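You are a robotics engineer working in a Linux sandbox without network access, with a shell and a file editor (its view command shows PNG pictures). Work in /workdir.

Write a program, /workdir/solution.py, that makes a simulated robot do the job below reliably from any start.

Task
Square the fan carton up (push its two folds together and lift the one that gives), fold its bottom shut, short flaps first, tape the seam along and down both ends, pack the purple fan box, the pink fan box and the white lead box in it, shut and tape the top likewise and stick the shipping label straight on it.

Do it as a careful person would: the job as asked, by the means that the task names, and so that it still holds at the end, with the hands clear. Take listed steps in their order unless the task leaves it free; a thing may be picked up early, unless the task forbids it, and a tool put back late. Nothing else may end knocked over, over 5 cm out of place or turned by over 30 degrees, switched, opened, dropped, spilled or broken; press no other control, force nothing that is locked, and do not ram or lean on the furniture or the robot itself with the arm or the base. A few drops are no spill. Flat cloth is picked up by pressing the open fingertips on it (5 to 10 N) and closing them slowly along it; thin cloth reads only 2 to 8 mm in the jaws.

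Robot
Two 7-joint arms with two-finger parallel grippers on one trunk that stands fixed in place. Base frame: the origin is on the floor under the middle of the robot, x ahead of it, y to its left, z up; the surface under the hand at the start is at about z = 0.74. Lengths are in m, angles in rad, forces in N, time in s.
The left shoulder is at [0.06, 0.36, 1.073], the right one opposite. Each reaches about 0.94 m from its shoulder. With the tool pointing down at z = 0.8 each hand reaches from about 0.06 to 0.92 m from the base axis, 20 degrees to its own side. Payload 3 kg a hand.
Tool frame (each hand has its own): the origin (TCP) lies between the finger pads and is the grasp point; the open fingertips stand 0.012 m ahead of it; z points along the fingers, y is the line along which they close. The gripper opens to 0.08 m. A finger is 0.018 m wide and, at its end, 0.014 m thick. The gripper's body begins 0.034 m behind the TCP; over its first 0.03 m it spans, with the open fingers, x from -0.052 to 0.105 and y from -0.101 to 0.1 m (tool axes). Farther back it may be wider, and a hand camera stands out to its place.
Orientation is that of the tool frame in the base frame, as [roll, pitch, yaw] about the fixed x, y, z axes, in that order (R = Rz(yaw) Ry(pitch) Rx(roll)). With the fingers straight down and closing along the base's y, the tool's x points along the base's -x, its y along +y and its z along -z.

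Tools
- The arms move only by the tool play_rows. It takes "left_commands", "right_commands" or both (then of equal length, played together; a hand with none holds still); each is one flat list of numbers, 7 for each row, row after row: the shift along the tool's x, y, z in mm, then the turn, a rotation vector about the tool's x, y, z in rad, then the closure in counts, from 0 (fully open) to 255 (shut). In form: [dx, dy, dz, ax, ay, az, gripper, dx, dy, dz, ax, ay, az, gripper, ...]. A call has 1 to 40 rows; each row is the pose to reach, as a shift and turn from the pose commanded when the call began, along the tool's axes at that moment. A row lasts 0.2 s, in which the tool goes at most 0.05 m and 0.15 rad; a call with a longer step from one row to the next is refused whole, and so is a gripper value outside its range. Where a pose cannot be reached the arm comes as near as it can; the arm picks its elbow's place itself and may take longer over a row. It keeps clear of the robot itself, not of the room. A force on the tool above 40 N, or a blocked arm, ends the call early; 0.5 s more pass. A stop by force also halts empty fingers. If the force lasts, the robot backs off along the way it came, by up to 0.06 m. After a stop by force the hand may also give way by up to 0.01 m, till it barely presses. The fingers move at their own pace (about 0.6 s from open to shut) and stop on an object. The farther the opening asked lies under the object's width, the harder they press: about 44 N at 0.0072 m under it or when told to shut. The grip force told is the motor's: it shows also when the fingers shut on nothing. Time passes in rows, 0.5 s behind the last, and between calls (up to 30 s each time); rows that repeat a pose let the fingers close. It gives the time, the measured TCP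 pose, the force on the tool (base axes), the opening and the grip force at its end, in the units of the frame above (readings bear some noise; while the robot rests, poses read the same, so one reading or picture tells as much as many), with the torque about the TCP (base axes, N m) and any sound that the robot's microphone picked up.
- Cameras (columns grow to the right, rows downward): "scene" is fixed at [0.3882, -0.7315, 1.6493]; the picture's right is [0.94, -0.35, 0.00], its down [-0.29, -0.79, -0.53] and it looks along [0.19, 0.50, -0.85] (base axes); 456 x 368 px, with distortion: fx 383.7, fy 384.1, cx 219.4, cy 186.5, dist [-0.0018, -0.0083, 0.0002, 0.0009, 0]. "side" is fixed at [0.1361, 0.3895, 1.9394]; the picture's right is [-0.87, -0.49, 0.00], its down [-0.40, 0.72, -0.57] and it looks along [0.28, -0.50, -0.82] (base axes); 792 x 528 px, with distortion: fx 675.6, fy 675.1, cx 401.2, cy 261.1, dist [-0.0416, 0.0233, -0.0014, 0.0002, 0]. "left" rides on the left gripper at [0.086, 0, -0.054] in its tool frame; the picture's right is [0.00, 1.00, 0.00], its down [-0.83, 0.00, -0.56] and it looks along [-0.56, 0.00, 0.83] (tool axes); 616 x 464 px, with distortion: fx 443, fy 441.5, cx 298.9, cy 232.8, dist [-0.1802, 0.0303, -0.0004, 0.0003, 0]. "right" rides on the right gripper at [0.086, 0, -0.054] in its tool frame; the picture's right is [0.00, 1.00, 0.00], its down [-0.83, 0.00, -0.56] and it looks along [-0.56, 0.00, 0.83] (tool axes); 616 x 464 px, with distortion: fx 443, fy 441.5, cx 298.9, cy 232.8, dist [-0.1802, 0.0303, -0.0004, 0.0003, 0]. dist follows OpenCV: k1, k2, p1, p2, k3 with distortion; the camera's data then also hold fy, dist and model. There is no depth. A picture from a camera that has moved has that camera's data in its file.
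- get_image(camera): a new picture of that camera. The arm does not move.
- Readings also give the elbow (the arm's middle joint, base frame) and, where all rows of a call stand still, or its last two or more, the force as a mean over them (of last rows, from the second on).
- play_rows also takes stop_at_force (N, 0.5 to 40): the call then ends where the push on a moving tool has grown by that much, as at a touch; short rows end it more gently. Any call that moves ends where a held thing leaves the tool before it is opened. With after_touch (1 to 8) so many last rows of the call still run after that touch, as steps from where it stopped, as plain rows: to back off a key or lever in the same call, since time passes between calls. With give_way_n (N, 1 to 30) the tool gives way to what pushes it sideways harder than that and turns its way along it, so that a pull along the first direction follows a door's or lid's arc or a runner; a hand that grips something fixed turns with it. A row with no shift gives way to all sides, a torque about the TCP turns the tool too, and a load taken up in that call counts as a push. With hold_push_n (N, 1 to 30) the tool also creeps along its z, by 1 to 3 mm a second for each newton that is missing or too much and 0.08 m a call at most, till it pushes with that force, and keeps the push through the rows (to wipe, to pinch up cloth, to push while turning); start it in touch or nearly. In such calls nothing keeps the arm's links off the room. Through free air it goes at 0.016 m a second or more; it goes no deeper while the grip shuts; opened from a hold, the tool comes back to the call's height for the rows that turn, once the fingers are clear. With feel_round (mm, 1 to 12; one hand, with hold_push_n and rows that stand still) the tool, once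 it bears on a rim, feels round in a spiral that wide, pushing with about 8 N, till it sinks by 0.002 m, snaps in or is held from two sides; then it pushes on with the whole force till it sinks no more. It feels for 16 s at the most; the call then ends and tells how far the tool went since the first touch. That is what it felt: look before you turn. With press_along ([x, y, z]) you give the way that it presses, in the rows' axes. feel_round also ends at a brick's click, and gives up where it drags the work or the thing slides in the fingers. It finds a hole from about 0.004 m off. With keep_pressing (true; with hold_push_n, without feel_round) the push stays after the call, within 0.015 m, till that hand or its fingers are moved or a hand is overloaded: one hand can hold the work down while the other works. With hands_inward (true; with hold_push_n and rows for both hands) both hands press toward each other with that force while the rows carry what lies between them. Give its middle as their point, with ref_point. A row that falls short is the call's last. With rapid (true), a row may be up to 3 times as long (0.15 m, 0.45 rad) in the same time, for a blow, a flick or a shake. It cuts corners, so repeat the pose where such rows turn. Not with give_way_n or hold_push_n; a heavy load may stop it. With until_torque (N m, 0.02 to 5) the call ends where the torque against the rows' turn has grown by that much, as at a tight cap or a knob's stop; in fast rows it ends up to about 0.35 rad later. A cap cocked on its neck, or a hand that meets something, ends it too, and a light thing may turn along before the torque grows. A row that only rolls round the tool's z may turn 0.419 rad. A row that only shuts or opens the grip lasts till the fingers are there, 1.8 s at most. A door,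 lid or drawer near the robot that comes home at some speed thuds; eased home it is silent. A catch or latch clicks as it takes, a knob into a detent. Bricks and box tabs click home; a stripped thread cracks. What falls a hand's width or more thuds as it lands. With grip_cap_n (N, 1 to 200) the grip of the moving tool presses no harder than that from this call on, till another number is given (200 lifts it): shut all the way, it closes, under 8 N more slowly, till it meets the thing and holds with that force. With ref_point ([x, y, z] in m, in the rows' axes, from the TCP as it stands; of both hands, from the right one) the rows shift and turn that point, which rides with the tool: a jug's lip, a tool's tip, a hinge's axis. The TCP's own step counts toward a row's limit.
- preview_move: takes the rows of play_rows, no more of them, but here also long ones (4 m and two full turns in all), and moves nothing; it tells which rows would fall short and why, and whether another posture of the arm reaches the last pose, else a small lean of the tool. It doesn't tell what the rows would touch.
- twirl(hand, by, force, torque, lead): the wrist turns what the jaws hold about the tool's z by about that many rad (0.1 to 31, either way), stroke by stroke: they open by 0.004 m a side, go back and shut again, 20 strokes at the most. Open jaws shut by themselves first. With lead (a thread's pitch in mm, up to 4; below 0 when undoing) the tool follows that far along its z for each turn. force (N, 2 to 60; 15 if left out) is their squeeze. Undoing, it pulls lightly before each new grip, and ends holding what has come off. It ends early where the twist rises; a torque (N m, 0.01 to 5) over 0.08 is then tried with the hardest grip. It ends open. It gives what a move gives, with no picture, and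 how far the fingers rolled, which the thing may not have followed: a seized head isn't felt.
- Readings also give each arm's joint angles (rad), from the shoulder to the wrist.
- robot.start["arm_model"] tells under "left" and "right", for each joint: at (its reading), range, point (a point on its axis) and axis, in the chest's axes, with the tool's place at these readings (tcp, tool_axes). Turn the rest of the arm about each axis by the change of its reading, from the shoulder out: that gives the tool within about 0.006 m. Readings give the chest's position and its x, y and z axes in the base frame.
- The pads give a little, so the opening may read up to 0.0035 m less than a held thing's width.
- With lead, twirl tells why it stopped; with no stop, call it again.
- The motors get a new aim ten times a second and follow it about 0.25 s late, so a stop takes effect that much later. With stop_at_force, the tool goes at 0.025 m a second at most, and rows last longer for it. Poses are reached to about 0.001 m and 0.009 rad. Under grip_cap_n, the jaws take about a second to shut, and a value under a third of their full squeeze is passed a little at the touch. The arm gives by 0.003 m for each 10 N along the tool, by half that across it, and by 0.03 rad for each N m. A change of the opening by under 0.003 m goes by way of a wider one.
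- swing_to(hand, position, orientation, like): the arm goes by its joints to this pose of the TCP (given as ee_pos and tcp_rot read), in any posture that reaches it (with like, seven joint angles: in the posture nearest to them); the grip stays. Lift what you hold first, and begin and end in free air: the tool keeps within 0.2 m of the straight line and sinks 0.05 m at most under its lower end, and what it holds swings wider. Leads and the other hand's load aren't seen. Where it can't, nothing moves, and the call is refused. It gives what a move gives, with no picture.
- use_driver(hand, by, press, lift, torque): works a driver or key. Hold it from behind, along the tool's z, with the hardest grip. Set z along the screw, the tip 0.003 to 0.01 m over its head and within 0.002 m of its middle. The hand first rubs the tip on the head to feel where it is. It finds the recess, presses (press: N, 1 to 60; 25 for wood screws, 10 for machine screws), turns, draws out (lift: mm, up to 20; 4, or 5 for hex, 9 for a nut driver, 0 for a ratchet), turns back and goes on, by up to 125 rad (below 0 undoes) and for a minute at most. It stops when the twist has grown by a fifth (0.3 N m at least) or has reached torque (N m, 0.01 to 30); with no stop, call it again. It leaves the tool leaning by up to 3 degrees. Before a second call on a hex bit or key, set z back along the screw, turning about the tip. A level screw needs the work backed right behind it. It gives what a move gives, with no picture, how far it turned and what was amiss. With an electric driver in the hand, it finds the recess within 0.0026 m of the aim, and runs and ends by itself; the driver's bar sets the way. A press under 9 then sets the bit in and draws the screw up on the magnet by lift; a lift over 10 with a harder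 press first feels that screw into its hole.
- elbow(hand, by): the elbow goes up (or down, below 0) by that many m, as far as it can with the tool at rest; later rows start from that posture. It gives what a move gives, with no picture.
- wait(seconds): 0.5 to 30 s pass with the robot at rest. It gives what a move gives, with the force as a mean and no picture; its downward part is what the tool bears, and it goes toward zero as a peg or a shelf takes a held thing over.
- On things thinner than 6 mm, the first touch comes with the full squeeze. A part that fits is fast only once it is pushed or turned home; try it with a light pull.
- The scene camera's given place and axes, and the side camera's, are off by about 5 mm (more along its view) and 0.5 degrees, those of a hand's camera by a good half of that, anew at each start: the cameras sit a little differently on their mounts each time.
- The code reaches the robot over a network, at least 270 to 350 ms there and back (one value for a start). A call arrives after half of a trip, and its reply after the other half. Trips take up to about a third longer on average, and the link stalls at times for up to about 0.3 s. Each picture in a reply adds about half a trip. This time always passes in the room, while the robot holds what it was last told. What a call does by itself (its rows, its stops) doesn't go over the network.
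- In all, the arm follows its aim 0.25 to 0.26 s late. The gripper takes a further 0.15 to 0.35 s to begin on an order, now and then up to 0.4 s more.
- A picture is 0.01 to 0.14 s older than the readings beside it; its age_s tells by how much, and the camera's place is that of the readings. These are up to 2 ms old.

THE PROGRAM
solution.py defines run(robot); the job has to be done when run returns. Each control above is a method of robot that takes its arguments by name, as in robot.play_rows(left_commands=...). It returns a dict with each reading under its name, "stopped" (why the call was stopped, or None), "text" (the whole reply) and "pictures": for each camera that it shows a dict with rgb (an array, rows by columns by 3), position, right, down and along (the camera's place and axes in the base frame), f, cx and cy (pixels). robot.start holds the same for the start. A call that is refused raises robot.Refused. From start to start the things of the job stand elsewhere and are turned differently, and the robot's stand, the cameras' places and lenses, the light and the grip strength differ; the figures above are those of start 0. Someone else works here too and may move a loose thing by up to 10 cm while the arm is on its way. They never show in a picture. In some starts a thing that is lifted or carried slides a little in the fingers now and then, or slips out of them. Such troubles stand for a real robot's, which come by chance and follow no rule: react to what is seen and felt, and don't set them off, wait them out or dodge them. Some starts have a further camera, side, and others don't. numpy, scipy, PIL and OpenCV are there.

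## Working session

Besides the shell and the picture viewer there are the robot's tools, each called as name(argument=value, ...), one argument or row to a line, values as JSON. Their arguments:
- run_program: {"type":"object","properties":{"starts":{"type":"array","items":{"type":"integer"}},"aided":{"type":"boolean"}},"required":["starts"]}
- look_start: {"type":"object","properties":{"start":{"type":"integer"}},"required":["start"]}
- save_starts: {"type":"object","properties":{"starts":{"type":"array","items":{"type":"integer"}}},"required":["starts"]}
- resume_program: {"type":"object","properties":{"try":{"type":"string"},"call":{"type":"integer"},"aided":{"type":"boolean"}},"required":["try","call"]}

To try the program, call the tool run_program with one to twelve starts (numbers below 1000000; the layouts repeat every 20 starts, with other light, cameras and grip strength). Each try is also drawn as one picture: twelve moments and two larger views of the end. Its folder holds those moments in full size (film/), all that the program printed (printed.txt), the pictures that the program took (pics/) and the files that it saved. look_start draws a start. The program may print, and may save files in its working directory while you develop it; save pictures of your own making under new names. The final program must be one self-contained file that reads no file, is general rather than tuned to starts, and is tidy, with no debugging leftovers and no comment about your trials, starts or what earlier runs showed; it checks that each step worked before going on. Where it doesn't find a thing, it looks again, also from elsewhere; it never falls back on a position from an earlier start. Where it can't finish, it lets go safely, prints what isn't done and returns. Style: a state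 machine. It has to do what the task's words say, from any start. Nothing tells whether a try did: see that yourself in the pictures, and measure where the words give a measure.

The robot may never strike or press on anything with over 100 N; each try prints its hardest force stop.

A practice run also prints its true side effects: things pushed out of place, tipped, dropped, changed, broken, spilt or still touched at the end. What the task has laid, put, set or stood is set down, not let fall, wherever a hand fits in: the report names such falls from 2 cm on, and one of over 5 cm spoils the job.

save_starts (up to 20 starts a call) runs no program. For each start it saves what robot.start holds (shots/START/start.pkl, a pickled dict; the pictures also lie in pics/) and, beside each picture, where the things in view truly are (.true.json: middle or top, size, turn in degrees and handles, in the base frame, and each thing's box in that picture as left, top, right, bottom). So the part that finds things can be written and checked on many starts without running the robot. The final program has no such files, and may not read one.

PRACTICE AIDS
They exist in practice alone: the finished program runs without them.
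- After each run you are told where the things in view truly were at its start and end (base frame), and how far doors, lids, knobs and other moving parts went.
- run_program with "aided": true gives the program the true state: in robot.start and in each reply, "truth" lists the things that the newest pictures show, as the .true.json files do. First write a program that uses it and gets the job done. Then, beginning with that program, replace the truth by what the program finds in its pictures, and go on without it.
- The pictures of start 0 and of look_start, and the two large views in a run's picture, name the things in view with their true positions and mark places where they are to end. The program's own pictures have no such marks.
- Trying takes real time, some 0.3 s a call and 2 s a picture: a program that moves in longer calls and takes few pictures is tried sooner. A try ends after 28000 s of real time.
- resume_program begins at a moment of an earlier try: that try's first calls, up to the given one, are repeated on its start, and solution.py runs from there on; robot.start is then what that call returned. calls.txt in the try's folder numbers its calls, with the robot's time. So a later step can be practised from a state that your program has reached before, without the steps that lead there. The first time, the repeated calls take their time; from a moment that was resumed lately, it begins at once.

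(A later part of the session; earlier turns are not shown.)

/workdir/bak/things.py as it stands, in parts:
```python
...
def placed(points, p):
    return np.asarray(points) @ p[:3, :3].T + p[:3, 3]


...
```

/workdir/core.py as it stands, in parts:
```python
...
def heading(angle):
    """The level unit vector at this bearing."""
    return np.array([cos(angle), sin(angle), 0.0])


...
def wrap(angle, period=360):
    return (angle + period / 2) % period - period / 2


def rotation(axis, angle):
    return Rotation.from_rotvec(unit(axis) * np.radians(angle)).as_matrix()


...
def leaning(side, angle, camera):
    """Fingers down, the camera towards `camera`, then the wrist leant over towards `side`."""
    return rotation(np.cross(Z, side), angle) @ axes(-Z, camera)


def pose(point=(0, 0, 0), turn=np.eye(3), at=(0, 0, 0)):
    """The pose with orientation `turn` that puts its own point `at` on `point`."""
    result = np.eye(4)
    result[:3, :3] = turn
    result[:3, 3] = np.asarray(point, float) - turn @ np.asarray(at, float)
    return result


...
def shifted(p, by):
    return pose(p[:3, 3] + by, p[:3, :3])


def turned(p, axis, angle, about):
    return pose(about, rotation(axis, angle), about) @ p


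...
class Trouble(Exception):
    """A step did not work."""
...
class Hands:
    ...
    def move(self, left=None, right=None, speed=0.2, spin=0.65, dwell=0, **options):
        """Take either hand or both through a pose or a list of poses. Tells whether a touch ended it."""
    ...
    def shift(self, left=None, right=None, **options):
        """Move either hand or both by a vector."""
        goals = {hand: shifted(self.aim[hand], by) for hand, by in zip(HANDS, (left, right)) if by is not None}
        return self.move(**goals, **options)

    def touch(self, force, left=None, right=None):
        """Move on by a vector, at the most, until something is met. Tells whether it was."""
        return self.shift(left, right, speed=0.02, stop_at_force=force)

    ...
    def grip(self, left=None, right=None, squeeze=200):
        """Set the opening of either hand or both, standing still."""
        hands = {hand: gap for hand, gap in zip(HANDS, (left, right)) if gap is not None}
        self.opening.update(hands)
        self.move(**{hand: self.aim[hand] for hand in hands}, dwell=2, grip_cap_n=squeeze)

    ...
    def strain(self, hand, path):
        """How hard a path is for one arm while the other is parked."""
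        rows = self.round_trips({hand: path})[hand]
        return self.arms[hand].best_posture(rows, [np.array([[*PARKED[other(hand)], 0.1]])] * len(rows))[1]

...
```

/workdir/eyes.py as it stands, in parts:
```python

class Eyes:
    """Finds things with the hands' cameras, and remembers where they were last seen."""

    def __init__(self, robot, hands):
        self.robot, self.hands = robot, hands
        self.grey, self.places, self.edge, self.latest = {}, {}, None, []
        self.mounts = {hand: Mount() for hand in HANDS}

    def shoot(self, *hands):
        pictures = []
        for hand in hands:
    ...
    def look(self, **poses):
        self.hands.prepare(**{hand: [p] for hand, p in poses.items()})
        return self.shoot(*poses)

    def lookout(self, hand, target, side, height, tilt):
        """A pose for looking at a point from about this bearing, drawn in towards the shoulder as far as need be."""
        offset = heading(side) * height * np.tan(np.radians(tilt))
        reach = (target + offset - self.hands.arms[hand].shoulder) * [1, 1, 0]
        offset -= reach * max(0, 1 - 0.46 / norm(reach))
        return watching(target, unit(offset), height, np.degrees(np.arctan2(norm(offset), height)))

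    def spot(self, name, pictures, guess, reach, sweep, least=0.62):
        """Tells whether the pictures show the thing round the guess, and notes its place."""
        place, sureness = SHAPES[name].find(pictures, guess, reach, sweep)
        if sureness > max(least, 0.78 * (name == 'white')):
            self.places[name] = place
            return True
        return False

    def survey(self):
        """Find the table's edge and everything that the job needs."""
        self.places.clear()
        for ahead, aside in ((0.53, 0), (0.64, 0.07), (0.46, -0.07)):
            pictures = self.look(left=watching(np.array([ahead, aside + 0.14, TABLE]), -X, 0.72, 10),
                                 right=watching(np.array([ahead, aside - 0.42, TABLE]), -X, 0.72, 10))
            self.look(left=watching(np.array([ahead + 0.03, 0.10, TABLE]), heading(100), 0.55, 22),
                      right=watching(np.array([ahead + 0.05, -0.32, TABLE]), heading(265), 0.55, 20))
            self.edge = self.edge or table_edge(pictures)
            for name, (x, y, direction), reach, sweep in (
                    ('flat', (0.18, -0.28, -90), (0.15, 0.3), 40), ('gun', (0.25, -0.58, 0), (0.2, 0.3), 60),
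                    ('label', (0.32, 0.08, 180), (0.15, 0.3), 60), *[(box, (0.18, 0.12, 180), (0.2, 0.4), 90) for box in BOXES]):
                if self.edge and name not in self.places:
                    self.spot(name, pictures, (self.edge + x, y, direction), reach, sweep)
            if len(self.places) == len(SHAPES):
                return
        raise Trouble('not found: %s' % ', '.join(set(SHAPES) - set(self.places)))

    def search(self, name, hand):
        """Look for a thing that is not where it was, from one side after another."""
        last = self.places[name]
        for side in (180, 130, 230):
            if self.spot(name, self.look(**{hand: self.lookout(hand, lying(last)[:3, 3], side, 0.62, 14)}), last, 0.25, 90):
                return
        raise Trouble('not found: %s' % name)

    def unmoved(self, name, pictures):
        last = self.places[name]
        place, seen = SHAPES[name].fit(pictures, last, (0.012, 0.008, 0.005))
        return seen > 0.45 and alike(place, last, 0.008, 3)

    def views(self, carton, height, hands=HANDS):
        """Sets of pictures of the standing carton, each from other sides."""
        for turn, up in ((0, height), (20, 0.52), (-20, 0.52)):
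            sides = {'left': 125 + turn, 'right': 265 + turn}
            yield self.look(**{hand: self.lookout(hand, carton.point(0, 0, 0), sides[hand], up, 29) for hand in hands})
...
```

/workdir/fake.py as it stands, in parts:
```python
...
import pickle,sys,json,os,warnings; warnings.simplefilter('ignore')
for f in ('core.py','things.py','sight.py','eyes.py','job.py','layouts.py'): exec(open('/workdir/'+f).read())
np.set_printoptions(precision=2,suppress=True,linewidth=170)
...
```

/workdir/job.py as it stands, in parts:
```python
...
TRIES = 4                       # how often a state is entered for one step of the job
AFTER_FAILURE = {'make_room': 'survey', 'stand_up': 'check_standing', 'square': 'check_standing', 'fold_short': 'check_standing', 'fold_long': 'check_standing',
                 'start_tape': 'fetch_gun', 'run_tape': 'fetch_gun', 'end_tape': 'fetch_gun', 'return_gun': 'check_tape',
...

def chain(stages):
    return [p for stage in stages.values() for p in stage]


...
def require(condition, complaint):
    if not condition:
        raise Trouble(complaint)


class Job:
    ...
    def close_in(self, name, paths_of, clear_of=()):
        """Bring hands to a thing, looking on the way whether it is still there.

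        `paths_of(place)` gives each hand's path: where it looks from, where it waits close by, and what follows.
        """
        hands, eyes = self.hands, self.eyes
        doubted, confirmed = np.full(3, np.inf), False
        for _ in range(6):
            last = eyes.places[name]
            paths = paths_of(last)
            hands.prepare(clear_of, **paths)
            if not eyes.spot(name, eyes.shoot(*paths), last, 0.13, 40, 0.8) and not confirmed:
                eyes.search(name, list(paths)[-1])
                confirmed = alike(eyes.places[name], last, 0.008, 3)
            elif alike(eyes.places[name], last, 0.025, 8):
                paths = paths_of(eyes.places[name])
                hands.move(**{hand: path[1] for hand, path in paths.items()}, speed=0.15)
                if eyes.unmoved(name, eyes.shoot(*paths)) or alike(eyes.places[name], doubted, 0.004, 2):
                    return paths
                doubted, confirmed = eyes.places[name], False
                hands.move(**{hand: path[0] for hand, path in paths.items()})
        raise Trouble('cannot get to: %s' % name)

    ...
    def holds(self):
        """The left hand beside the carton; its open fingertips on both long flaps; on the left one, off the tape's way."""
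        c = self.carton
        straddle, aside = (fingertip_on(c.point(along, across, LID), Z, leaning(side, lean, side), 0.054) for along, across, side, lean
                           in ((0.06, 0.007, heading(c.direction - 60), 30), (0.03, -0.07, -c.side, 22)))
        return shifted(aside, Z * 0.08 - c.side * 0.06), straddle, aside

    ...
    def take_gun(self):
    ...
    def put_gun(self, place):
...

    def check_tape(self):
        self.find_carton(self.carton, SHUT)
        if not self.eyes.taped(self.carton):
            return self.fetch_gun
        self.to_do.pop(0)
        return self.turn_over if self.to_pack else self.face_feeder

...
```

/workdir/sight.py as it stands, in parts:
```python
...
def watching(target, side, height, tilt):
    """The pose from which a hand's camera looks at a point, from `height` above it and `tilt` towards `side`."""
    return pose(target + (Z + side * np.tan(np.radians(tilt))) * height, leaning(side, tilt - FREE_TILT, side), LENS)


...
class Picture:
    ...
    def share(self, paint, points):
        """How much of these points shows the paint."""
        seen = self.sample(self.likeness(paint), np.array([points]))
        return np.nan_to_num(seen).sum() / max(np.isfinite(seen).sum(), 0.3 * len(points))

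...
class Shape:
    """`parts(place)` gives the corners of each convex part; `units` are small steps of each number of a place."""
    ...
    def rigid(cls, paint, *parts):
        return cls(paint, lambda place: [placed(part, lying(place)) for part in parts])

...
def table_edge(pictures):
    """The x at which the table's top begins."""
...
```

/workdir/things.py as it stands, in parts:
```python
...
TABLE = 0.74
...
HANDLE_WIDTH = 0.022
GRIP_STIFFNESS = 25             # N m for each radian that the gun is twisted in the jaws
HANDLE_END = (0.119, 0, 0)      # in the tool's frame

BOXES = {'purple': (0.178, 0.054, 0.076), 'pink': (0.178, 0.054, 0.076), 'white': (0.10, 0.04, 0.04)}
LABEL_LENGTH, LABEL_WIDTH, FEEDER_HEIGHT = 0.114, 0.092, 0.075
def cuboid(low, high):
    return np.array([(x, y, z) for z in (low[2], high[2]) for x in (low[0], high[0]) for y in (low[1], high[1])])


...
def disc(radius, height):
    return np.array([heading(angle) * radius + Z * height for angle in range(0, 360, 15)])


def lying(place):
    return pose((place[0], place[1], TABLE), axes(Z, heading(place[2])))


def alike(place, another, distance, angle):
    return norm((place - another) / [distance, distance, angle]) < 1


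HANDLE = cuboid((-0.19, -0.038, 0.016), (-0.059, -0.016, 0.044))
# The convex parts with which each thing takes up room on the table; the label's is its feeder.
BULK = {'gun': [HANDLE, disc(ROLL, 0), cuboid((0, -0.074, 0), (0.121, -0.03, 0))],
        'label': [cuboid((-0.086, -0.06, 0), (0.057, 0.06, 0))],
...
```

```bash
cd /workdir && cat sight.py
```

```text
# ---------------------------------------------------------------------------
# Seeing. A thing is a few convex parts of one paint; it is found by fitting their outline to pictures.
# ---------------------------------------------------------------------------

LENS = np.array([0.086, 0, -0.054])     # a hand's camera, in the tool's frame
LENS_TILT = 34.2                        # between the fingers and its axis
FREE_TILT = 28                          # between the fingers and the middle of its free view
# Red over green and blue over green, as logarithms and against the table's; and how far they may be off.
PAINTS = {'card': (0.34, -0.46, 0.29), 'tape': (0.46, -0.66, 0.19), 'red': (1.0, -0.08, 0.42),
          'purple': (0.13, 0.26, 0.13), 'pink': (0.32, 0.09, 0.14), 'white': (0.05, -0.02, 0.14), 'table': (0, 0, 0.1)}


def watching(target, side, height, tilt):
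    """The pose from which a hand's camera looks at a point, from `height` above it and `tilt` towards `side`."""
    return pose(target + (Z + side * np.tan(np.radians(tilt))) * height, leaning(side, tilt - FREE_TILT, side), LENS)


def tones(rgb):
    red, green, blue = cv2.split(np.log(cv2.GaussianBlur(rgb.astype(np.float32), (0, 0), 0.9) + 4))
    return np.dstack([red - green, blue - green, green])


def table_tone(rgb):
    """The commonest greyish tone of a picture."""
    tone = tones(rgb).reshape(-1, 3)
    middle = np.array([-0.03, -0.04, np.median(tone[:, 2])])
    for spread in (0.25, 0.12, 0.06):
        near = (norm(tone[:, :2] - middle[:2], axis=1) < spread) & (abs(tone[:, 2] - middle[2]) < 0.5)
        middle = np.median(tone[near], axis=0)
    return middle


class Picture:
    def __init__(self, data, mount, grey, gap):
        self.told = pose(data['position'], np.column_stack([data['right'], data['down'], data['along']]))
        self.mount = mount
        self.focus, self.centre = np.array([data['f'], data['fy']]), np.array([data['cx'], data['cy']])
        self.lens = data['dist']
        self.tone = (tones(data['rgb']) - grey).astype(np.float32)
        self.free = np.ones(self.tone.shape[:2], np.float32)
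        tool = pose(self.eye, rotation(self.turn[:, 0], LENS_TILT) @ axes(self.turn[:, 2], -self.turn[:, 1]), LENS)
        for side in (-1, 1):
            finger = [(x, side * (gap / 2 + y), z) for x in (-0.012, 0.012)
                      for y, z in ((-0.002, TIP + 0.002), (0.016, TIP + 0.002), (0.028, -0.02), (0.028, -0.034), (-0.002, -0.034))]
            cv2.fillConvexPoly(self.free, cv2.convexHull(self.project(placed(finger, tool)).astype(np.int32)), 0)
        self.plain = cv2.cvtColor(data['rgb'], cv2.COLOR_RGB2GRAY)

    @property
    def eye(self):
        return (self.told @ self.mount.correction)[:3, 3]

    @property
    def turn(self):
        return (self.told @ self.mount.correction)[:3, :3]

    def landmarks(self):
        """The rays to the picture's telling spots, in the camera's axes, and what each spot looks like."""
        spots, looks = cv2.SIFT_create(1500, contrastThreshold=0.02).detectAndCompute(self.plain, self.free.astype(np.uint8))
        if len(spots) < 2:
            return np.empty((0, 3)), np.empty((0, 128), np.float32)
        bent = (np.array([[spot.pt] for spot in spots]) - 0.25 - self.centre) / self.focus
        straight = cv2.undistortPoints(bent, np.eye(3), np.array(self.lens))[:, 0]
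        return np.column_stack([straight, np.ones(len(spots))]), looks

    def project(self, points):
        x, y, z = np.moveaxis((points - self.eye) @ self.turn, -1, 0)
        x, y = x / np.maximum(z, 0.005), y / np.maximum(z, 0.005)
        k1, k2, p1, p2, k3 = self.lens
        r = np.minimum(x * x + y * y, 2)
        swell = 1 + r * (k1 + r * (k2 + r * k3))
        bent = [x * swell + 2 * p1 * x * y + p2 * (r + 2 * x * x), y * swell + p1 * (r + 2 * y * y) + 2 * p2 * x * y]
        return np.stack(bent, axis=-1) * self.focus + self.centre

    def cast(self, points, height):
        """Where the rays through these points meet a level plane."""
        return self.eye + (points - self.eye) * (height - self.eye[2]) / (points[:, 2:] - self.eye[2])

    def likeness(self, paint):
        """For each pixel, from 0 to 1, how like the paint it is; NaN where the fingers are."""
        red, blue, spread = PAINTS[paint]
        if paint == 'pink':     # it fades where the light glares on it
            red = red * np.clip(1.13 - self.tone[..., 2] / 0.6, 0.2, 1)
        alike = 1 / (1 + (np.hypot(self.tone[..., 0] - red, self.tone[..., 1] - blue) / spread) ** 6)
        if paint == 'white':
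            alike *= np.clip((self.tone[..., 2] - 0.07) / 0.25, 0, 1)
        if paint == 'table':
            alike *= self.tone[..., 2] > -0.6
        return np.where(self.free > 0, alike, np.nan).astype(np.float32)

    def sample(self, image, points):
        pixels = self.project(points).astype(np.float32)
        return cv2.remap(image, pixels[..., 0], pixels[..., 1], cv2.INTER_LINEAR, borderValue=np.nan)

    def share(self, paint, points):
        """How much of these points shows the paint."""
        seen = self.sample(self.likeness(paint), np.array([points]))
        return np.nan_to_num(seen).sum() / max(np.isfinite(seen).sum(), 0.3 * len(points))

    def tape_on(self, points, side):
        """For each of these points on card, whether its tone differs from that of the card to both sides of it."""
        tone = self.sample(np.where(self.free[..., None] > 0, self.tone, np.nan),
                           points[:, None] + side * np.array([[-0.05], [-0.044], [0.044], [0.05], [-0.012], [-0.004], [0.004], [0.012]]))
        return norm((tone[:, 4:] - tone[:, :4]).mean(1) * [1, 1, 0.5], axis=1) > 0.05

    def plan_view(self, paint, height, low, high, step):
        """The likeness on a level rectangle, with x along the rows; and the points of it."""
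        xs, ys = np.meshgrid(np.arange(low[0], high[0], step), np.arange(low[1], high[1], step), indexing='ij')
        grid = np.dstack([xs, ys, np.full_like(xs, height)])
        return self.sample(self.likeness(paint), grid), grid

    def outline(self, parts):
        """Points along the outline of these parts, as weights of all their corners, and a step outward from each."""
        corners, weights, onward, owners, rings = np.vstack(parts), [], [], [], []
        one, first = np.eye(len(corners)), 0
        for k, part in enumerate(parts):
            shadow = self.cast(part, TABLE)[:, :2].astype(np.float32)
            ring = cv2.convexHull(shadow, returnPoints=False)[:, 0]
            rings.append(shadow[ring])
            for a, b in zip(first + ring, first + np.roll(ring, -1)):
                count = int(norm(corners[a] - corners[b]) / 0.005) + 1
                weights += [one[a] + (one[b] - one[a]) * (i + 0.5) / count for i in range(count)]
                onward += [corners[b] - corners[a]] * count
                owners += [k] * count
            first += len(part)
        points = np.array(weights) @ corners
        outward = np.cross(points - self.eye, onward)
        outward /= norm(outward, axis=1, keepdims=True) + 1e-12
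        beyond = self.cast(points + outward * 0.004, TABLE)
        bare = [all(cv2.pointPolygonTest(ring, (x, y), False) < 0 for ring in rings) for x, y, _ in beyond]
        return np.array(weights)[bare], outward[bare]


class Mount:
    """How a hand's camera really sits: so that the rays to a spot from two of its pictures meet."""

    def __init__(self):
        self.views, self.sightings = [], []
        self.correction = np.eye(4)

    def learn(self, picture):
        rays, looks = picture.landmarks()
        for camera, old_rays, old_looks in self.views:
            if len(rays) and len(old_rays) and norm((camera - picture.told)[:3, 3]) > 0.05:
                self.sightings += [(camera, old_rays[best.trainIdx], picture.told, rays[best.queryIdx])
                                   for best, second in cv2.BFMatcher().knnMatch(looks, old_looks, k=2)
                                   if best.distance < 0.75 * second.distance]
        self.views.append((picture.told, rays, looks))
        if len(self.sightings) < 60:
            return
        first, first_ray, second, second_ray = map(np.array, zip(*self.sightings))

        def correction(errors):
            return pose(errors[:3] * 0.003, Rotation.from_rotvec(errors[3:] * 0.005).as_matrix())

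        def misses(errors):
            a, b = first @ correction(errors), second @ correction(errors)
            u, v = (a[:, :3, :3] @ first_ray[..., None])[..., 0], (b[:, :3, :3] @ second_ray[..., None])[..., 0]
            across_u, across_v = np.cross(u, (b - a)[:, :3, 3]), np.cross(v, (b - a)[:, :3, 3])
            return picture.focus[0] * (across_u * v).sum(1) / np.sqrt((across_u ** 2 + across_v ** 2).sum(1))

        errors, missed = np.zeros(6), misses(np.zeros(6))
        slopes = np.array([misses(nudge) - missed for nudge in np.eye(6)]).T
        for pixels in np.geomspace(8, 0.8, 20):
            trust = 1 / (1 + ((missed + slopes @ errors) / pixels) ** 2) ** 2
            errors = -np.linalg.solve(slopes.T * trust @ slopes + pixels ** 2 * np.eye(6), slopes.T * trust @ missed)
        self.correction = correction(errors)


class Shape:
    """`parts(place)` gives the corners of each convex part; `units` are small steps of each number of a place."""

    def __init__(self, paint, parts, units=(0.001, 0.001, 0.5)):
        self.paint, self.parts, self.units = paint, parts, np.array(units)

    @classmethod
    def rigid(cls, paint, *parts):
        return cls(paint, lambda place: [placed(part, lying(place)) for part in parts])

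    @classmethod
    def carton(cls, rim, shut):
        """Its place is x, y, direction and corner, and then how far each flap leans in, unless they are shut."""
        def parts(place):
            carton = Carton(*place[:4], rim)
            return [carton.walls()] + ([] if shut else carton.flaps(place[4:]))
        return cls('card', parts, (0.001, 0.001, 0.5, 0.5) + (() if shut else (0.5,) * 4))

    def candidates(self, picture, guess, reach, sweep, count):
        """The places within `reach` and `sweep` of the guess where the picture has most of this shape, and how much."""
        top = np.vstack(self.parts(guess))[:, 2].max()
        size = norm(picture.cast(np.vstack(self.parts(guess)), top)[:, :2] - guess[:2], axis=1).max()
        step = max(0.004, size / 40)
        half = int(size / step) + 6
        view, grid = picture.plan_view(self.paint, top, guess[:2] - reach - half * step, guess[:2] + reach + half * step, step)
        without_print = binary_fill_holes(cv2.morphologyEx(np.nan_to_num(view), cv2.MORPH_CLOSE, np.ones((3, 3))) > 0.5)
        seen = np.isfinite(view).astype(np.float32)
        view = seen * (without_print - np.float32(0.4))

        def mean_under(mask):
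            total, share = (cv2.matchTemplate(image, mask / mask.sum(), cv2.TM_CCORR) for image in (view, seen))
            return total / np.maximum(share, 0.5)

        found = []
        for turn in np.arange(-sweep, sweep + 1, 5):
            place = np.array([*guess[:2], guess[2] + turn, *guess[3:]])
            body = np.zeros((2 * half + 1,) * 2, np.float32)
            for part in self.parts(place):
                shadow = (picture.cast(part, top)[:, :2] - guess[:2])[:, ::-1] / step + half
                cv2.fillConvexPoly(body, cv2.convexHull(shadow.round().astype(np.int32)), 1)
            match = mean_under(body) - mean_under(cv2.dilate(body, np.ones((7, 7))) - body)
            for i, j in np.argwhere((match == cv2.dilate(match, np.ones((9, 9)))) & (match > 0.3)):
                found.append((np.array([*grid[i + half, j + half, :2], *place[2:]]), match[i, j]))
        best = []
        for place, match in sorted(found, key=lambda entry: -entry[1]):
            if len(best) < count and all(norm((place - other)[:3] / [0.02, 0.02, 15]) > 1 for other, _ in best):
                best.append((place, match))
        return best

    def fit(self, pictures, place, reaches=(0.024, 0.014, 0.008, 0.005, 0.004, 0.004)):
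        """The place near this one that fits the pictures best, and the share of the outline that is then seen."""
        place = np.array(place, float)
        likenesses = [picture.likeness(self.paint) for picture in pictures]
        for reach in reaches:
            parts = self.parts(place)
            corners = np.vstack(parts)
            nudged = np.array([np.vstack(self.parts(place + nudge)) - corners for nudge in np.diag(self.units)])
            slopes, misses, strengths = [], [], []
            for picture, likeness in zip(pictures, likenesses):
                weights, outward = picture.outline(parts)
                points = weights @ corners
                step = norm(points - picture.eye, axis=1).mean() / picture.focus[0] / 2     # half a pixel
                offsets = np.arange(-int(reach / step) - 4, int(reach / step) + 5) * step
                across = picture.sample(likeness, points[:, None] + outward[:, None] * offsets[:, None])
                seen = np.isfinite(across[:, len(offsets) // 2])
                offsets = offsets[4:-4]
                drop = np.clip(np.nan_to_num(across[:, :-8] - across[:, 8:]), 0, 1) ** 2
                best = (drop * np.exp(-(offsets / reach) ** 2)).argmax(1)
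                drop *= abs(np.arange(len(offsets)) - best[:, None]) <= 4
                misses.append((drop @ offsets / (drop.sum(1) + 1e-9))[seen])
                strengths.append(np.clip(drop.max(1) * 4, 0, 1)[seen])
                slopes.append(((weights @ nudged) * outward).sum(2).T[seen])
            slopes, misses, strengths = np.vstack(slopes), np.hstack(misses), np.hstack(strengths)
            change = np.zeros(len(place))
            for _ in range(5):
                trust = strengths / (1 + ((misses - slopes @ change) / (reach / 2)) ** 2) ** 2
                change = np.linalg.solve(slopes.T * trust @ slopes + 1e-7 * np.eye(len(place)), slopes.T * trust @ misses)
            place += change * self.units
        return place, (strengths * (abs(misses - slopes @ change) < 0.003)).sum() / max(len(misses), 25)

    def find(self, pictures, guess, reach, sweep, count=3):
        """The best place round the guess, and how sure it is, from 0 to 1."""
        best = (None, 0)
        for picture in pictures:
            for place, match in self.candidates(picture, np.array(guess, float), np.array(reach), sweep, count):
                place, seen = self.fit([picture], place)
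                best = max(best, (place, np.sqrt(seen * match)), key=lambda entry: entry[1])
        return best if best[0] is None else (self.fit(pictures, best[0], (0.008, 0.005, 0.005))[0], best[1])


SHAPES = {'flat': Shape.rigid('card', block(2 * FLAT_HALF - 0.008, 0.301, 0.009, 0.003), block(2 * FLAT_HALF, WALL, 0.009, 0.003)),
          'gun': Shape.rigid('red', HANDLE, disc(0.036, 0.053)),
          'label': Shape.rigid('white', block(LABEL_LENGTH, LABEL_WIDTH, FEEDER_HEIGHT, FEEDER_HEIGHT - 0.0001)),
          'purple': Shape.rigid('purple', block(*BOXES['purple'])),
          'pink': Shape.rigid('pink', block(*BOXES['pink'])),
          'white': Shape.rigid('white', block(*BOXES['white'], BOXES['white'][2] - 0.0001))}


def table_edge(pictures):
    """The x at which the table's top begins."""
    views = [picture.plan_view('table', TABLE, (0.1, -0.6), (0.8, 0.5), 0.004) for picture in pictures]
    rows = np.hstack([view for view, _ in views])
    is_table = np.nansum(rows, axis=1) > 0.25 * np.isfinite(rows).sum(1) + 1
    begins = np.flatnonzero(np.convolve(is_table, np.ones(8), 'valid') == 8)
    return views[0][1][begins[0], 0, 0] if len(begins) and begins[0] else None


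def seam_of(picture, carton):
    """The shut carton, moved onto the dark line between its long flaps; or None if there is no such line."""
    alongs, step = np.linspace(-0.11, 0.11, 45), 0.0005
    acrosses = np.arange(-70, 71) * step
    brightness = np.where(picture.free > 0, picture.tone[..., 2], np.nan).astype(np.float32)
    view = picture.sample(brightness, carton.point(alongs[:, None, None], acrosses[:, None], LID))
    groove = np.clip(np.nan_to_num(np.minimum(view[:, :-16], view[:, 16:]) - view[:, 8:-8]), 0, 0.5)
    lines = [(offset, slope) for offset in range(-36, 37) for slope in range(-24, 25)]
    depths = np.array([groove[range(45), np.round(62 + offset + slope * alongs / 0.11).astype(int)].mean() for offset, slope in lines])
    if depths.max() < 0.06:
        return None
    offset, slope = np.array(lines)[depths > 0.9 * depths.max()].mean(0) * step
    x, y, _ = carton.point(0, offset, 0)
    return Carton(x, y, carton.direction + np.degrees(slope / 0.11), carton.corner, carton.rim)


def handle_pivot(widths_before, widths_now):
    """By how much the gun's handle has tipped up towards the camera, which makes it look wider."""
    return np.degrees(0.66 * (1 - np.percentile(widths_before / np.maximum(widths_now, 1), 70)))
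```

```bash
cd /workdir && ls runs/049_start27/pics/*.png | tail -22 | tr '\n' ' '; echo; ls runs/049_start38/pics/*.png | tail -22 | tr '\n' ' '; cat mont.py
```

```text
runs/049_start27/pics/074_right.png runs/049_start27/pics/118_right.png runs/049_start27/pics/122_right.png runs/049_start27/pics/125_right.png runs/049_start27/pics/128_right.png runs/049_start27/pics/139_right.png runs/049_start27/pics/144_right.png runs/049_start27/pics/146_right.png runs/049_start27/pics/149_right.png runs/049_start27/pics/157_right.png runs/049_start27/pics/221_left.png runs/049_start27/pics/222_right.png runs/049_start27/pics/230_right.png runs/049_start27/pics/234_right.png runs/049_start27/pics/251_left.png runs/049_start27/pics/252_right.png runs/049_start27/pics/268_left.png runs/049_start27/pics/269_right.png runs/049_start27/pics/285_left.png runs/049_start27/pics/286_right.png runs/049_start27/pics/302_left.png runs/049_start27/pics/303_right.png 
runs/049_start38/pics/041_right.png runs/049_start38/pics/067_left.png runs/049_start38/pics/068_right.png runs/049_start38/pics/087_left.png runs/049_start38/pics/088_right.png runs/049_start38/pics/131_right.png runs/049_start38/pics/135_right.png runs/049_start38/pics/138_right.png runs/049_start38/pics/141_right.png runs/049_start38/pics/149_right.png runs/049_start38/pics/211_left.png runs/049_start38/pics/212_right.png runs/049_start38/pics/220_right.png runs/049_start38/pics/224_right.png runs/049_start38/pics/241_left.png runs/049_start38/pics/242_right.png runs/049_start38/pics/258_left.png runs/049_start38/pics/259_right.png runs/049_start38/pics/275_left.png runs/049_start38/pics/276_right.png runs/049_start38/pics/292_left.png runs/049_start38/pics/293_right.png #!/usr/bin/env python3
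"""mont.py out cols width files..."""
import sys,cv2,numpy as np,os
out,cols,w=sys.argv[1],int(sys.argv[2]),int(sys.argv[3]); ims=[]
if os.path.exists('/workdir/v/'+out+'.jpg'): os.remove('/workdir/v/'+out+'.jpg')
for f in sys.argv[4:]:
    if not os.path.exists(f.split('@')[0].rstrip('~')): continue
    crop=None
    if '@' in f: f,c=f.split('@'); crop=list(map(int,c.split(',')))
    im=cv2.imread(f.rstrip('~'))
    if f.endswith('~'): im=im[::-1,::-1].copy()
    if crop: im=im[crop[1]:crop[3],crop[0]:crop[2]]
    im=cv2.resize(im,(w,int(im.shape[0]*w/im.shape[1])),interpolation=cv2.INTER_AREA if w<im.shape[1] else cv2.INTER_CUBIC)
    cv2.putText(im,os.path.basename(f)[:-4],(3,14),0,0.5,(0,255,255),1); ims.append(im)
h=max(i.shape[0] for i in ims); ims=[np.vstack([i,np.zeros((h-i.shape[0],w,3),np.uint8)]) for i in ims]
while len(ims)%cols: ims.append(np.zeros_like(ims[0]))
cv2.imwrite('/workdir/v/'+out+'.jpg',np.vstack([np.hstack(ims[i:i+cols]) for i in range(0,len(ims),cols)]),[1,92])
```

```bash
cd /workdir && python3 mont.py m 3 480 runs/049_start27/pics/{118_right,122_right,222_right,230_right,234_right}.png runs/049_start38/pics/{212_right,220_right,224_right}.png runs/049_start38/film/11*.png
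```

```text
(no output)
```

View /workdir/v/m.jpg

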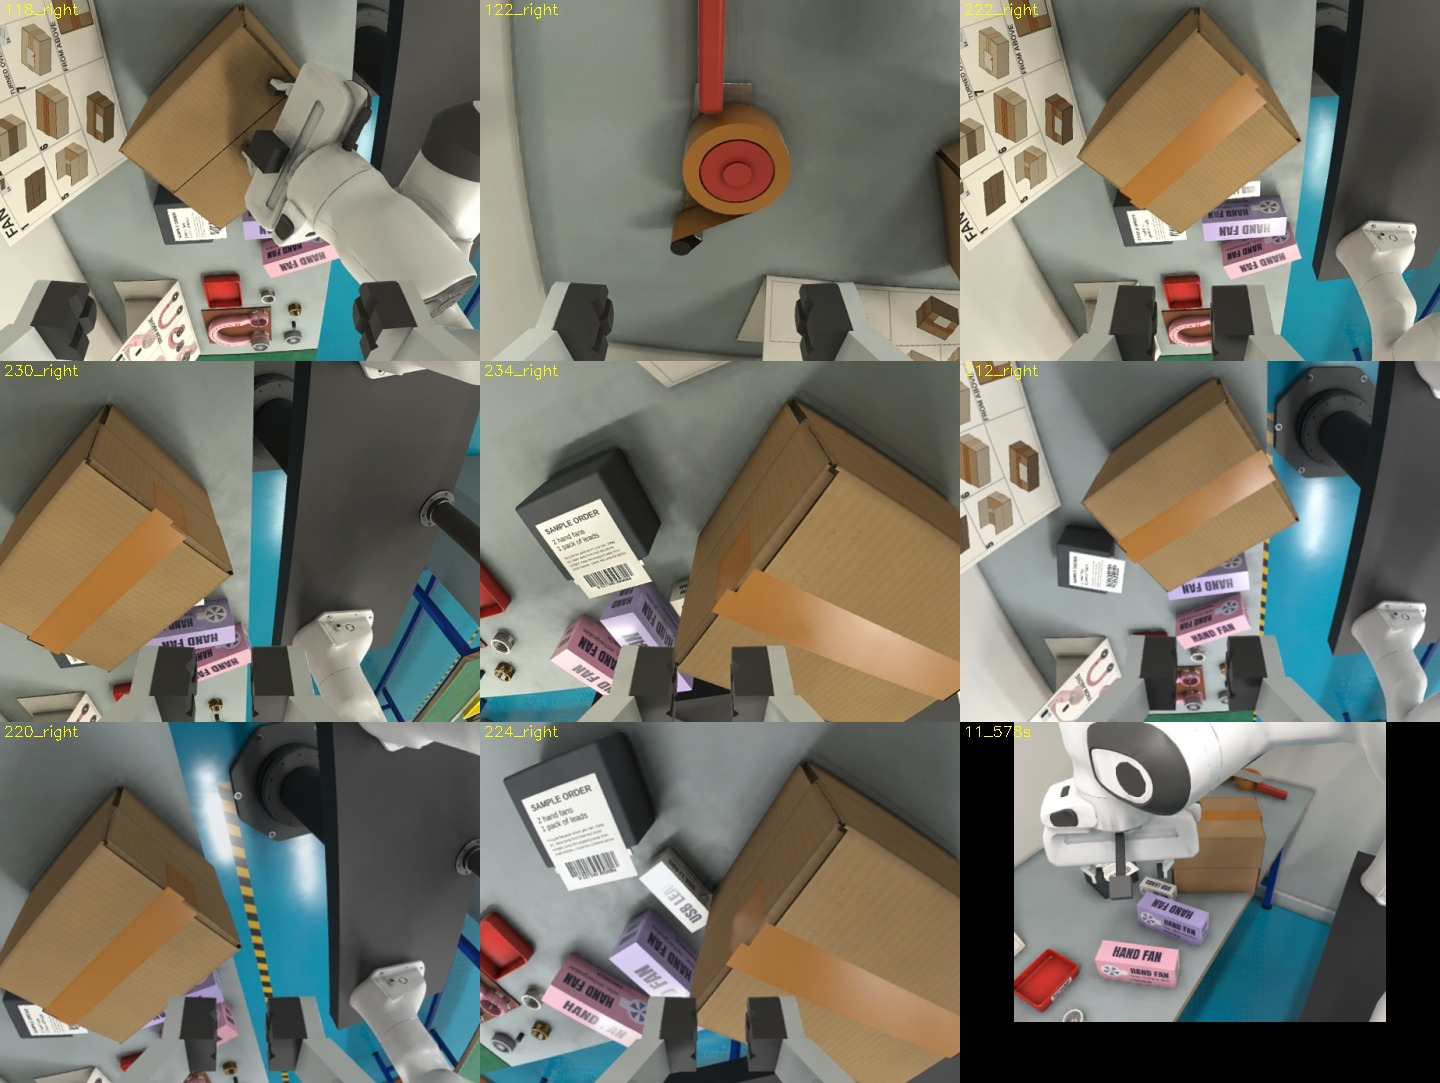

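```bash
cd /workdir
python3 - <<'E'
import re
s=open('things.py').read()
s=s.replace("""HANDLE_END = (0.119, 0, 0)      # in the tool's frame
""","""HANDLE_END = (0.119, 0, 0)      # in the tool's frame
GUN_NOSE, GUN_TAIL = 0.121, -0.19   # from the roll's middle
""")
s=s.replace("HANDLE = cuboid((-0.19, -0.038, 0.016), (-0.059, -0.016, 0.044))\n","HANDLE = cuboid((GUN_TAIL, -0.038, 0.016), (-0.059, -0.016, 0.044))\nHANDLE_OVERTURNED = HANDLE * [1, -1, 1] - Z * 0.008\n")
s=s.replace("cuboid((0, -0.074, 0), (0.121, -0.03, 0))","cuboid((0, -0.074, 0), (GUN_NOSE, -0.03, 0))")
open('things.py','w').write(s)

s=open('sight.py').read()
s=s.replace("""          'label': Shape.rigid(""","""          'overturned gun': Shape.rigid('red', HANDLE_OVERTURNED),
          'label': Shape.rigid(""")
open('sight.py','w').write(s)

s=open('eyes.py').read()
old=s[s.index("        self.places.clear()\n"):s.index("    def unmoved(")]
new='''        self.places.clear()
        for ahead, aside in ((0.53, 0), (0.64, 0.07), (0.46, -0.07)):
            pictures = self.look(left=watching(np.array([ahead, aside + 0.14, TABLE]), -X, 0.72, 10),
                                 right=watching(np.array([ahead, aside - 0.42, TABLE]), -X, 0.72, 10))
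            self.look(left=watching(np.array([ahead + 0.03, 0.10, TABLE]), heading(100), 0.55, 22),
                      right=watching(np.array([ahead + 0.05, -0.32, TABLE]), heading(265), 0.55, 20))
            self.edge = self.edge or table_edge(pictures)
            for name, ((x, y, direction), reach, sweep) in WHERE_TO_LOOK.items():
                if self.edge and name not in self.places:
                    self.spot(name, pictures, (self.edge + x, y, direction), reach, sweep)
            if len(self.places) == len(WHERE_TO_LOOK):
                return
        raise Trouble('not found: %s' % ', '.join(set(WHERE_TO_LOOK) - set(self.places)))

    def search(self, hand, last, *names):
        """Look round a place for any of these things, from one side after another. Tells which was found."""
        for side in (180, 130, 230):
            pictures = self.look(**{hand: self.lookout(hand, lying(last)[:3, 3], side, 0.62, 14)})
            for name in names:
                if self.spot(name, pictures, last, 0.28, 180 if 'gun' in name else 90):
                    return name
        raise Trouble('not found: %s' % names[0])

    def gun_overturned(self):
        """Find the gun, and tell whether it lies on its other side. Then only the roll tells its handle's ends apart."""
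        name = self.search('right', self.places['gun'], 'gun', 'overturned gun')
        if name != 'gun':
            place, middle = self.places[name], placed(HANDLE_OVERTURNED, lying(self.places[name])).mean(0)
            ends = place, np.array([*(2 * middle[:2] - place[:2]), wrap(place[2] + 180)])
            self.places[name] = max(ends, key=lambda end: self.latest[0].share('card', placed(disc(0.05, 0.03), lying(end))))
        return name != 'gun'

'''
s=s.replace(old,new)
s=s.replace('''

class Eyes:''','''

# For each thing: the middle of the search, from the table's edge; and how far that reaches and sweeps.
WHERE_TO_LOOK = {'flat': ((0.18, -0.28, -90), (0.15, 0.3), 40), 'gun': ((0.25, -0.58, 0), (0.2, 0.3), 60),
                 'label': ((0.32, 0.08, 180), (0.15, 0.3), 60), **dict.fromkeys(BOXES, ((0.18, 0.12, 180), (0.2, 0.4), 90))}


class Eyes:''',1)
open('eyes.py','w').write(s)

s=open('job.py').read()
s=s.replace("eyes.search(name, list(paths)[-1])","eyes.search(list(paths)[-1], last, name)")
old=s[s.index("AFTER_FAILURE = {"):s.index("def chain(")]
new='''AFTER_FAILURE = {'make_room': 'survey', 'turn_over': 'check_turned', 'pack': 'check_box', 'recover_gun': 'check_tape',
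                 **dict.fromkeys(('stand_up', 'square', 'fold_short', 'fold_long'), 'check_standing'),
                 **dict.fromkeys(('fetch_gun', 'start_tape', 'run_tape', 'end_tape', 'return_gun'), 'recover_gun'),
                 **dict.fromkeys(('face_feeder', 'label'), 'check_label')}      # any other state is tried again


'''
s=s.replace(old,new)
s=s.replace('''    def check_tape(self):
        self.find_carton''','''    def recover_gun(self):
        """Find the gun wherever it has got to, and lay it in its place again."""
        if self.eyes.gun_overturned():
            self.flip_gun('overturned gun', HANDLE_OVERTURNED, HANDLE)
        elif not self.holding_down and not alike(self.eyes.places['gun'], self.gun_home, 0.03, 15):
            self.take_gun()
            self.put_gun(self.gun_home)
        return self.check_tape

    def flip_gun(self, name, before, after):
        """Raise the gun by the end of its handle till it hangs in the fingers, turn it round, and lay it down in its place."""
        hands = self.hands

        def raised(place, handle, camera, angle, lean):
            back, (_, aside, up) = -heading(place[2]), handle.mean(0)
            nose, tail = placed([(GUN_NOSE, aside, 0), (GUN_TAIL + 0.015, aside, up)], lying(place))
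            return pose(rotation(np.cross(back, Z), angle) @ (tail - nose) + nose, leaning(back, lean, camera * back))

        def flipping(place, turn):
            pinch, hanging = (raised(place, before, 1, angle, 0) for angle in (0, 70))
            laid = [raised(self.gun_home, after, -1, angle, 40) for angle in (88, 70, 55, 40, 25, 12, 4)]
            hanging = shifted(hanging, Z * 0.05)
            return dict(reach=[pinch @ pose((-0.03, 0, -0.28)), shifted(pinch, Z * 0.1)],
                        pinch=[pinch],
                        lift=[*(raised(place, before, 1, angle, 0) for angle in (20, 40, 60)), hanging],
                        turn=[*(turned(hanging, Z, turn * share, hanging[:3, 3]) for share in (60, 120)), shifted(laid[0], Z * 0.04)],
                        lay=[shifted(laid[0], Z * 0.012), *laid[1:]])

        turn = min((-1, 1), key=lambda turn: hands.strain('right', chain(flipping(self.eyes.places[name], turn))))
        hands.opening['right'] = 0.056
        self.close_in(name, lambda place: {'right': chain(flipping(place, turn))})
        stages = flipping(self.eyes.places[name], turn)
        hands.move(right=stages['pinch'], speed=0.06)
        hands.grip(right=0, squeeze=14)
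        require(hands.holds('right', HANDLE_WIDTH), 'the tape gun was missed')
        hands.move(right=stages['lift'], speed=0.08)
        hands.move(right=stages['turn'], speed=0.1)
        hands.move(right=stages['lay'], speed=0.06)
        hands.touch(4, right=-Z * 0.025)
        hands.grip(right=0.052)
        hands.shift(right=Z * 0.1)
        self.eyes.places['gun'] = self.gun_home

    def check_tape(self):
        if self.holding_down:
            return self.fetch_gun
        self.find_carton''')
open('job.py','w').write(s)
E
cat fake.py
```

```text
"""offline kinematic check:  python3 fake.py [layouts]"""
import pickle,sys,json,os,warnings; warnings.simplefilter('ignore')
for f in ('core.py','things.py','sight.py','eyes.py','job.py','layouts.py'): exec(open('/workdir/'+f).read())
np.set_printoptions(precision=2,suppress=True,linewidth=170)
def off_segment(point, start, end):
    """Distance of a point from each of many line segments."""
    run = end - start
    share = np.clip(((point - start) * run).sum(-1) / (run * run).sum(-1), 0, 1)
    return norm(start + share[..., None] * run - point, axis=-1)


def boxpts(x,y,z,n=(2,5,3)): return np.array([[a,b,c] for a in np.linspace(*x,n[0]) for b in np.linspace(*y,n[1]) for c in np.linspace(*z,n[2])])/1000
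HANDP=np.vstack([boxpts((-20,20),(-102,102),(-35,-100),(2,9,3)),boxpts((-52,-28),(-15,15),(-44,-85),(2,2,2)),np.array([[x,y,z] for x,z in((93,-48),(110,-70),(93,-84),(76,-62),(55,-80)) for y in(-13,13)])/1000])
GUNP=np.array([[-107+55*cos(a),60+55*sin(a),z] for a in range(0,360,30) for z in(-27,27)]+[[13*cos(a),13*sin(a),z] for a in range(0,360,90) for z in(-27,27)]+[[-297,33,0],[-240,33,0]])/1000
def spheres(arm,q,gap,gun):
    p,R,P,A=arm.chain(q[None]); p,R,P,A=p[0],R[0],P[0],A[0]
    f=np.array([[x,s*(gap/2+t),z] for x in(-.009,.009) for s in(-1,1) for t,z in((.014,.012),(.026,-.025))])
    H=np.vstack([HANDP,f]+([(inv(GUN_GRIP)@np.c_[GUNP,np.ones(len(GUNP))].T).T[:,:3]] if gun else []))@R.T+p
    d=A[4]*np.sign(A[4]@(P[3]-P[4]))
    m=np.sign(-P[0][1]); y=A[5]*m
    S=[(P[0]+A[1]*s,.072) for s in(-.07,.07)]+[(P[0]-Z*s,.065) for s in(.1,.2)]+[(P[0]+(P[2]-P[0])*s,.06) for s in(.5,.75,1)]+[(P[3]+A[3]*s,.058) for s in(-.055,.055)]
    S+=[(P[4]+d*s+y*o,r) for s,o,r in((.38,0,.06),(.3,0,.06),(.23,0,.06),(.19,.04,.045),(.14,.07,.035),(.07,.085,.035),(0,.08,.042))]+[(P[4],.053)]
    S+=[(p-R[:,2]*s,r) for s,r in((.14,.046),(.2,.05),(.245,.045))]+[(p+R@[.045,.045,-.128],.03)]
    L=[x for x,_ in S]; r=[x for _,x in S]
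    return np.vstack([L,H]),np.r_[r,np.zeros(len(H))],len(L)
NM='sh sh col col up up up el el f38 f30 f23 f19 f14 f7 f0 wr l7 l7 l7 knob h'.split()
def boxdist(P,c,yaw,size):
    d=np.abs((P-c)@axes(Z,heading(yaw)))-np.array(size)/2
    return norm(np.maximum(d,0),axis=1)+np.minimum(d.max(1),0)
class Fake:
    class Refused(Exception): pass
    def __init__(s,n):
        s.start=pickle.load(open('/workdir/shots/%d/start.pkl'%n,'rb')); s.T=T=layout(n); s.arms={h:Arm(s.start,h) for h in HANDS}
        s.q={h:np.array(s.start[h+'_joint angles']) for h in HANDS}; s.gap={h:.08 for h in HANDS}; s.cmd={h:s.fk(h) for h in HANDS}
        s.obs={k:(np.array(t['centre']),t['yaw'],t['size']) for k,t in T.items() if isinstance(t,dict) and 'size' in t and 'centre' in t and k not in('fan carton','leaflet','shipping label') and t['size'][2]<0.2}
        e=T['edge']; s.obs['table']=(np.array([e+.4,0,.715]),0,(.8,2,.05)); s.obs['wall']=(np.array([.5,T['red tape gun']['centre'][1]-.27-.5,1]),0,(3,1,3))
        s.obs['leaflet']=None
        s.gun=False; s.reset(); s.time=0; s.job=None; s.skip=set()
    def reset(s): s.w={}
    def note(s,k,v,what):
        if v<s.w.get(k,(9,))[0]:
            f=sys._getframe(1)
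            while f and not isinstance(f.f_locals.get('self'),(Job,Eyes)): f=f.f_back
            s.w[k]=(v,what+'@%s%d'%(f.f_code.co_name[:3],f.f_lineno))
    def fk(s,h): p,R,_,_=s.arms[h].chain(s.q[h][None]); return pose(p[0],R[0])
    def check(s,hands,tag=''):
        S={h:spheres(s.arms[h],s.q[h],s.gap[h],s.gun and h=='right') for h in HANDS}
        for h in hands:
            a=s.arms[h]; m=np.minimum(s.q[h]-a.low,a.high-s.q[h]); s.note(h[0]+'J',m.min(),'j%d'%(m.argmin()+1)+tag)
            P,r,nl=S[h]; P,r,nl=P[4:],r[4:],nl-4
            for k,o in s.obs.items():
                if k in s.skip or (k=='red tape gun' and s.gun): continue
                d=(off_segment(P*[1,0,1],np.array([s.T['leaf'],0,.74]),np.array([s.T['leaf']+.097,0,1.005])) if o is None else boxdist(P,*o))-r
                if k=='red tape gun':
                    Q=(P-o[0])@axes(Z,heading(o[1]))-[.035,.009,0]
                    d=np.minimum(np.maximum(norm(Q[:,:2],axis=1)-.055,Q[:,2]-.027),np.minimum(boxdist(Q,np.array([-.125,-.027,0]),0,(.131,.022,.03)),boxdist(Q,np.array([.06,-.052,0]),0,(.12,.044,.056))))-r
                if k=='table': d=d[:nl+len(HANDP)]
                i=d.argmin(); s.note(h[0]+'C',d[i],k.split()[0]+(':link%d'%i if i<nl else ':h%d'%(i-nl))+tag)
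            c=getattr(s.job,'carton',None)
            if c is not None:
                top=c.rim+(FLAP if getattr(s,'open',True) else .01); n=len(P) if tag or getattr(s,'transit',0) else nl-4
                d=boxdist(P[:n],c.middle+Z*top/2,c.direction,(.247,.207,top))-r[:n]; s.note(h[0]+'C',d.min(),'carton:%d'%d.argmin()+tag)
        if s.gun:
            a=s.arms['right']; _,_,P,A=a.chain(s.q['right'][None]); tip=(s.fk('right')@[.115,0,0,1])[:3]
            s.note('rC',min(off_segment(tip,a.shoulder,a.shoulder-Z*.33),off_segment(tip,a.shoulder,P[0,2]),off_segment(tip,a.shoulder-.085*A[0,1],a.shoulder+.085*A[0,1]))-.085,'handle'+tag)
            B=a.balls(P,A)[0][8:13]; s.note('rC',(norm(B[:,:3]-tip,axis=1)-B[:,3]).min()-.015,'handle/fore'+tag)
        nl=S['left'][2]
        for h,o in (HANDS,HANDS[::-1]):
            P,r,_=S[h]; d=norm(P[:,None]-S[o][0][:nl],axis=2)-r[:,None]-S[o][1][:nl]; i,j=np.unravel_index(d.argmin(),d.shape); s.note('AA',d.min(),'%s:%s/%s'%(h[0],NM[min(i,21)],NM[j])+tag)
            T=s.fk(o); Q=(P-T[:3,3])@T[:3,:3]
            for nm,c,z in (('body',(0,0,-.0675),(.04,.204,.065)),('back',(-.04,0,-.065),(.024,.03,.041)),('cam',(.093,0,-.066),(.034,.026,.036)),('fing',(0,0,-.012),(.018,s.gap[o]+.04,.047))):
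                d=boxdist(Q,np.array(c),0,z)-r; s.note('HH',d.min(),'%s%d/%s'%(h[0],d.argmin(),nm)+tag)
    def reply(s,stopped=None,text=''):
        r={'stopped':stopped,'text':text,'t':s.time}
        for h in HANDS:
            T=s.cmd[h]; r.update({h+'_ee_pos':T[:3,3],h+'_tcp_rot':Rotation.from_matrix(T[:3,:3]).as_euler('xyz'),h+'_force':[0,0,0],h+'_moment':[0,0,0],h+'_finger_gap':s.gap[h],h+'_joint angles':s.q[h]})
        return r
    def play_rows(s,stop_at_force=None,**kw):
        rows={h:np.reshape(kw[h+'_commands'],(-1,7)) for h in HANDS if h+'_commands' in kw}; base=dict(s.cmd); n=len(next(iter(rows.values())))
        if stop_at_force: n=(n+1)//2
        for k in range(n):
            for h,R in rows.items():
                s.cmd[h]=base[h]@pose(R[k,:3]/1000,Rotation.from_rotvec(R[k,3:6]).as_matrix()); s.gap[h]=.08*(1-R[k,6]/255)
                q,e,_,_=s.arms[h].solve(s.q[h][None],s.cmd[h],4); s.q[h]=q[0]; s.note(h[0]+'E',-e[0],str(s.cmd[h][:3,3]))
            if k%2==0 or k==n-1: s.check(rows)
        s.time+=n*.2+.9
        if os.environ.get('Q') in rows: print('        q',s.q[os.environ['Q']],s.cmd[os.environ['Q']][:3,3])
        return s.reply(*(('touch','as much as was asked') if stop_at_force else ()))
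    def wait(s,seconds): s.time+=seconds; return s.reply()
    def swing_to(s,hand,position,orientation,like):
        q0=s.q[hand]; s.cmd[hand]=pose(position,Rotation.from_euler('xyz',orientation).as_matrix())
        for t in np.linspace(0,1,9): s.q[hand]=q0+(np.array(like)-q0)*t; s.check([hand],'~')
        if os.environ.get('V'): print('      swing',hand,np.array(like))
        s.time+=4; return s.reply()
    def report(s):
        o=[]
        for k,lim in(('lE',-.002),('rE',-.002),('lJ',.08),('rJ',.08),('lC',.008),('rC',.008),('AA',.022),('HH',.01),('CC',.01)):
            if k in s.w and s.w[k][0]<lim: o.append('%s %.3f %s'%(k,*s.w[k]))
        s.reset(); return '; '.join(o)
def layout(n):
    T=things(n); x=json.load(open('/workdir/extra.json')).get(str(n),{}) if os.path.exists('/workdir/extra.json') else {}
    for k,v in x.items(): T.setdefault(k,v)
    if 'fan carton' not in T: T['fan carton']=dict(centre=[.55,-.25,.742],yaw=-90)
    c=np.array(T['fan carton']['centre']); u=heading(T['fan carton']['yaw'])
    if 'red tape gun' not in T: T['red tape gun']=dict(centre=list(c+u*.43+Z*.027),yaw=0,size=[.31,.128,.058])
    if 'label feeder' not in T: L=T['shipping label']; T['label feeder']=dict(centre=list(np.array(L['centre'])+.026*heading(L['yaw']+90)-Z*.038),yaw=L['yaw'],size=[.12,.118,.075])
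    if 'edge' not in T: T['edge']=T['red scrap tray']['centre'][0]-.29 if 'red scrap tray' in T else T['leaflet']['centre'][0]-.527 if 'leaflet' in T else T['label feeder']['centre'][0]-.34
    T['leaf']=T['leaflet']['centre'][0]-.097 if 'leaflet' in T else T['edge']+.42
    return T
exec(open('/workdir/fakejob.py').read())
```

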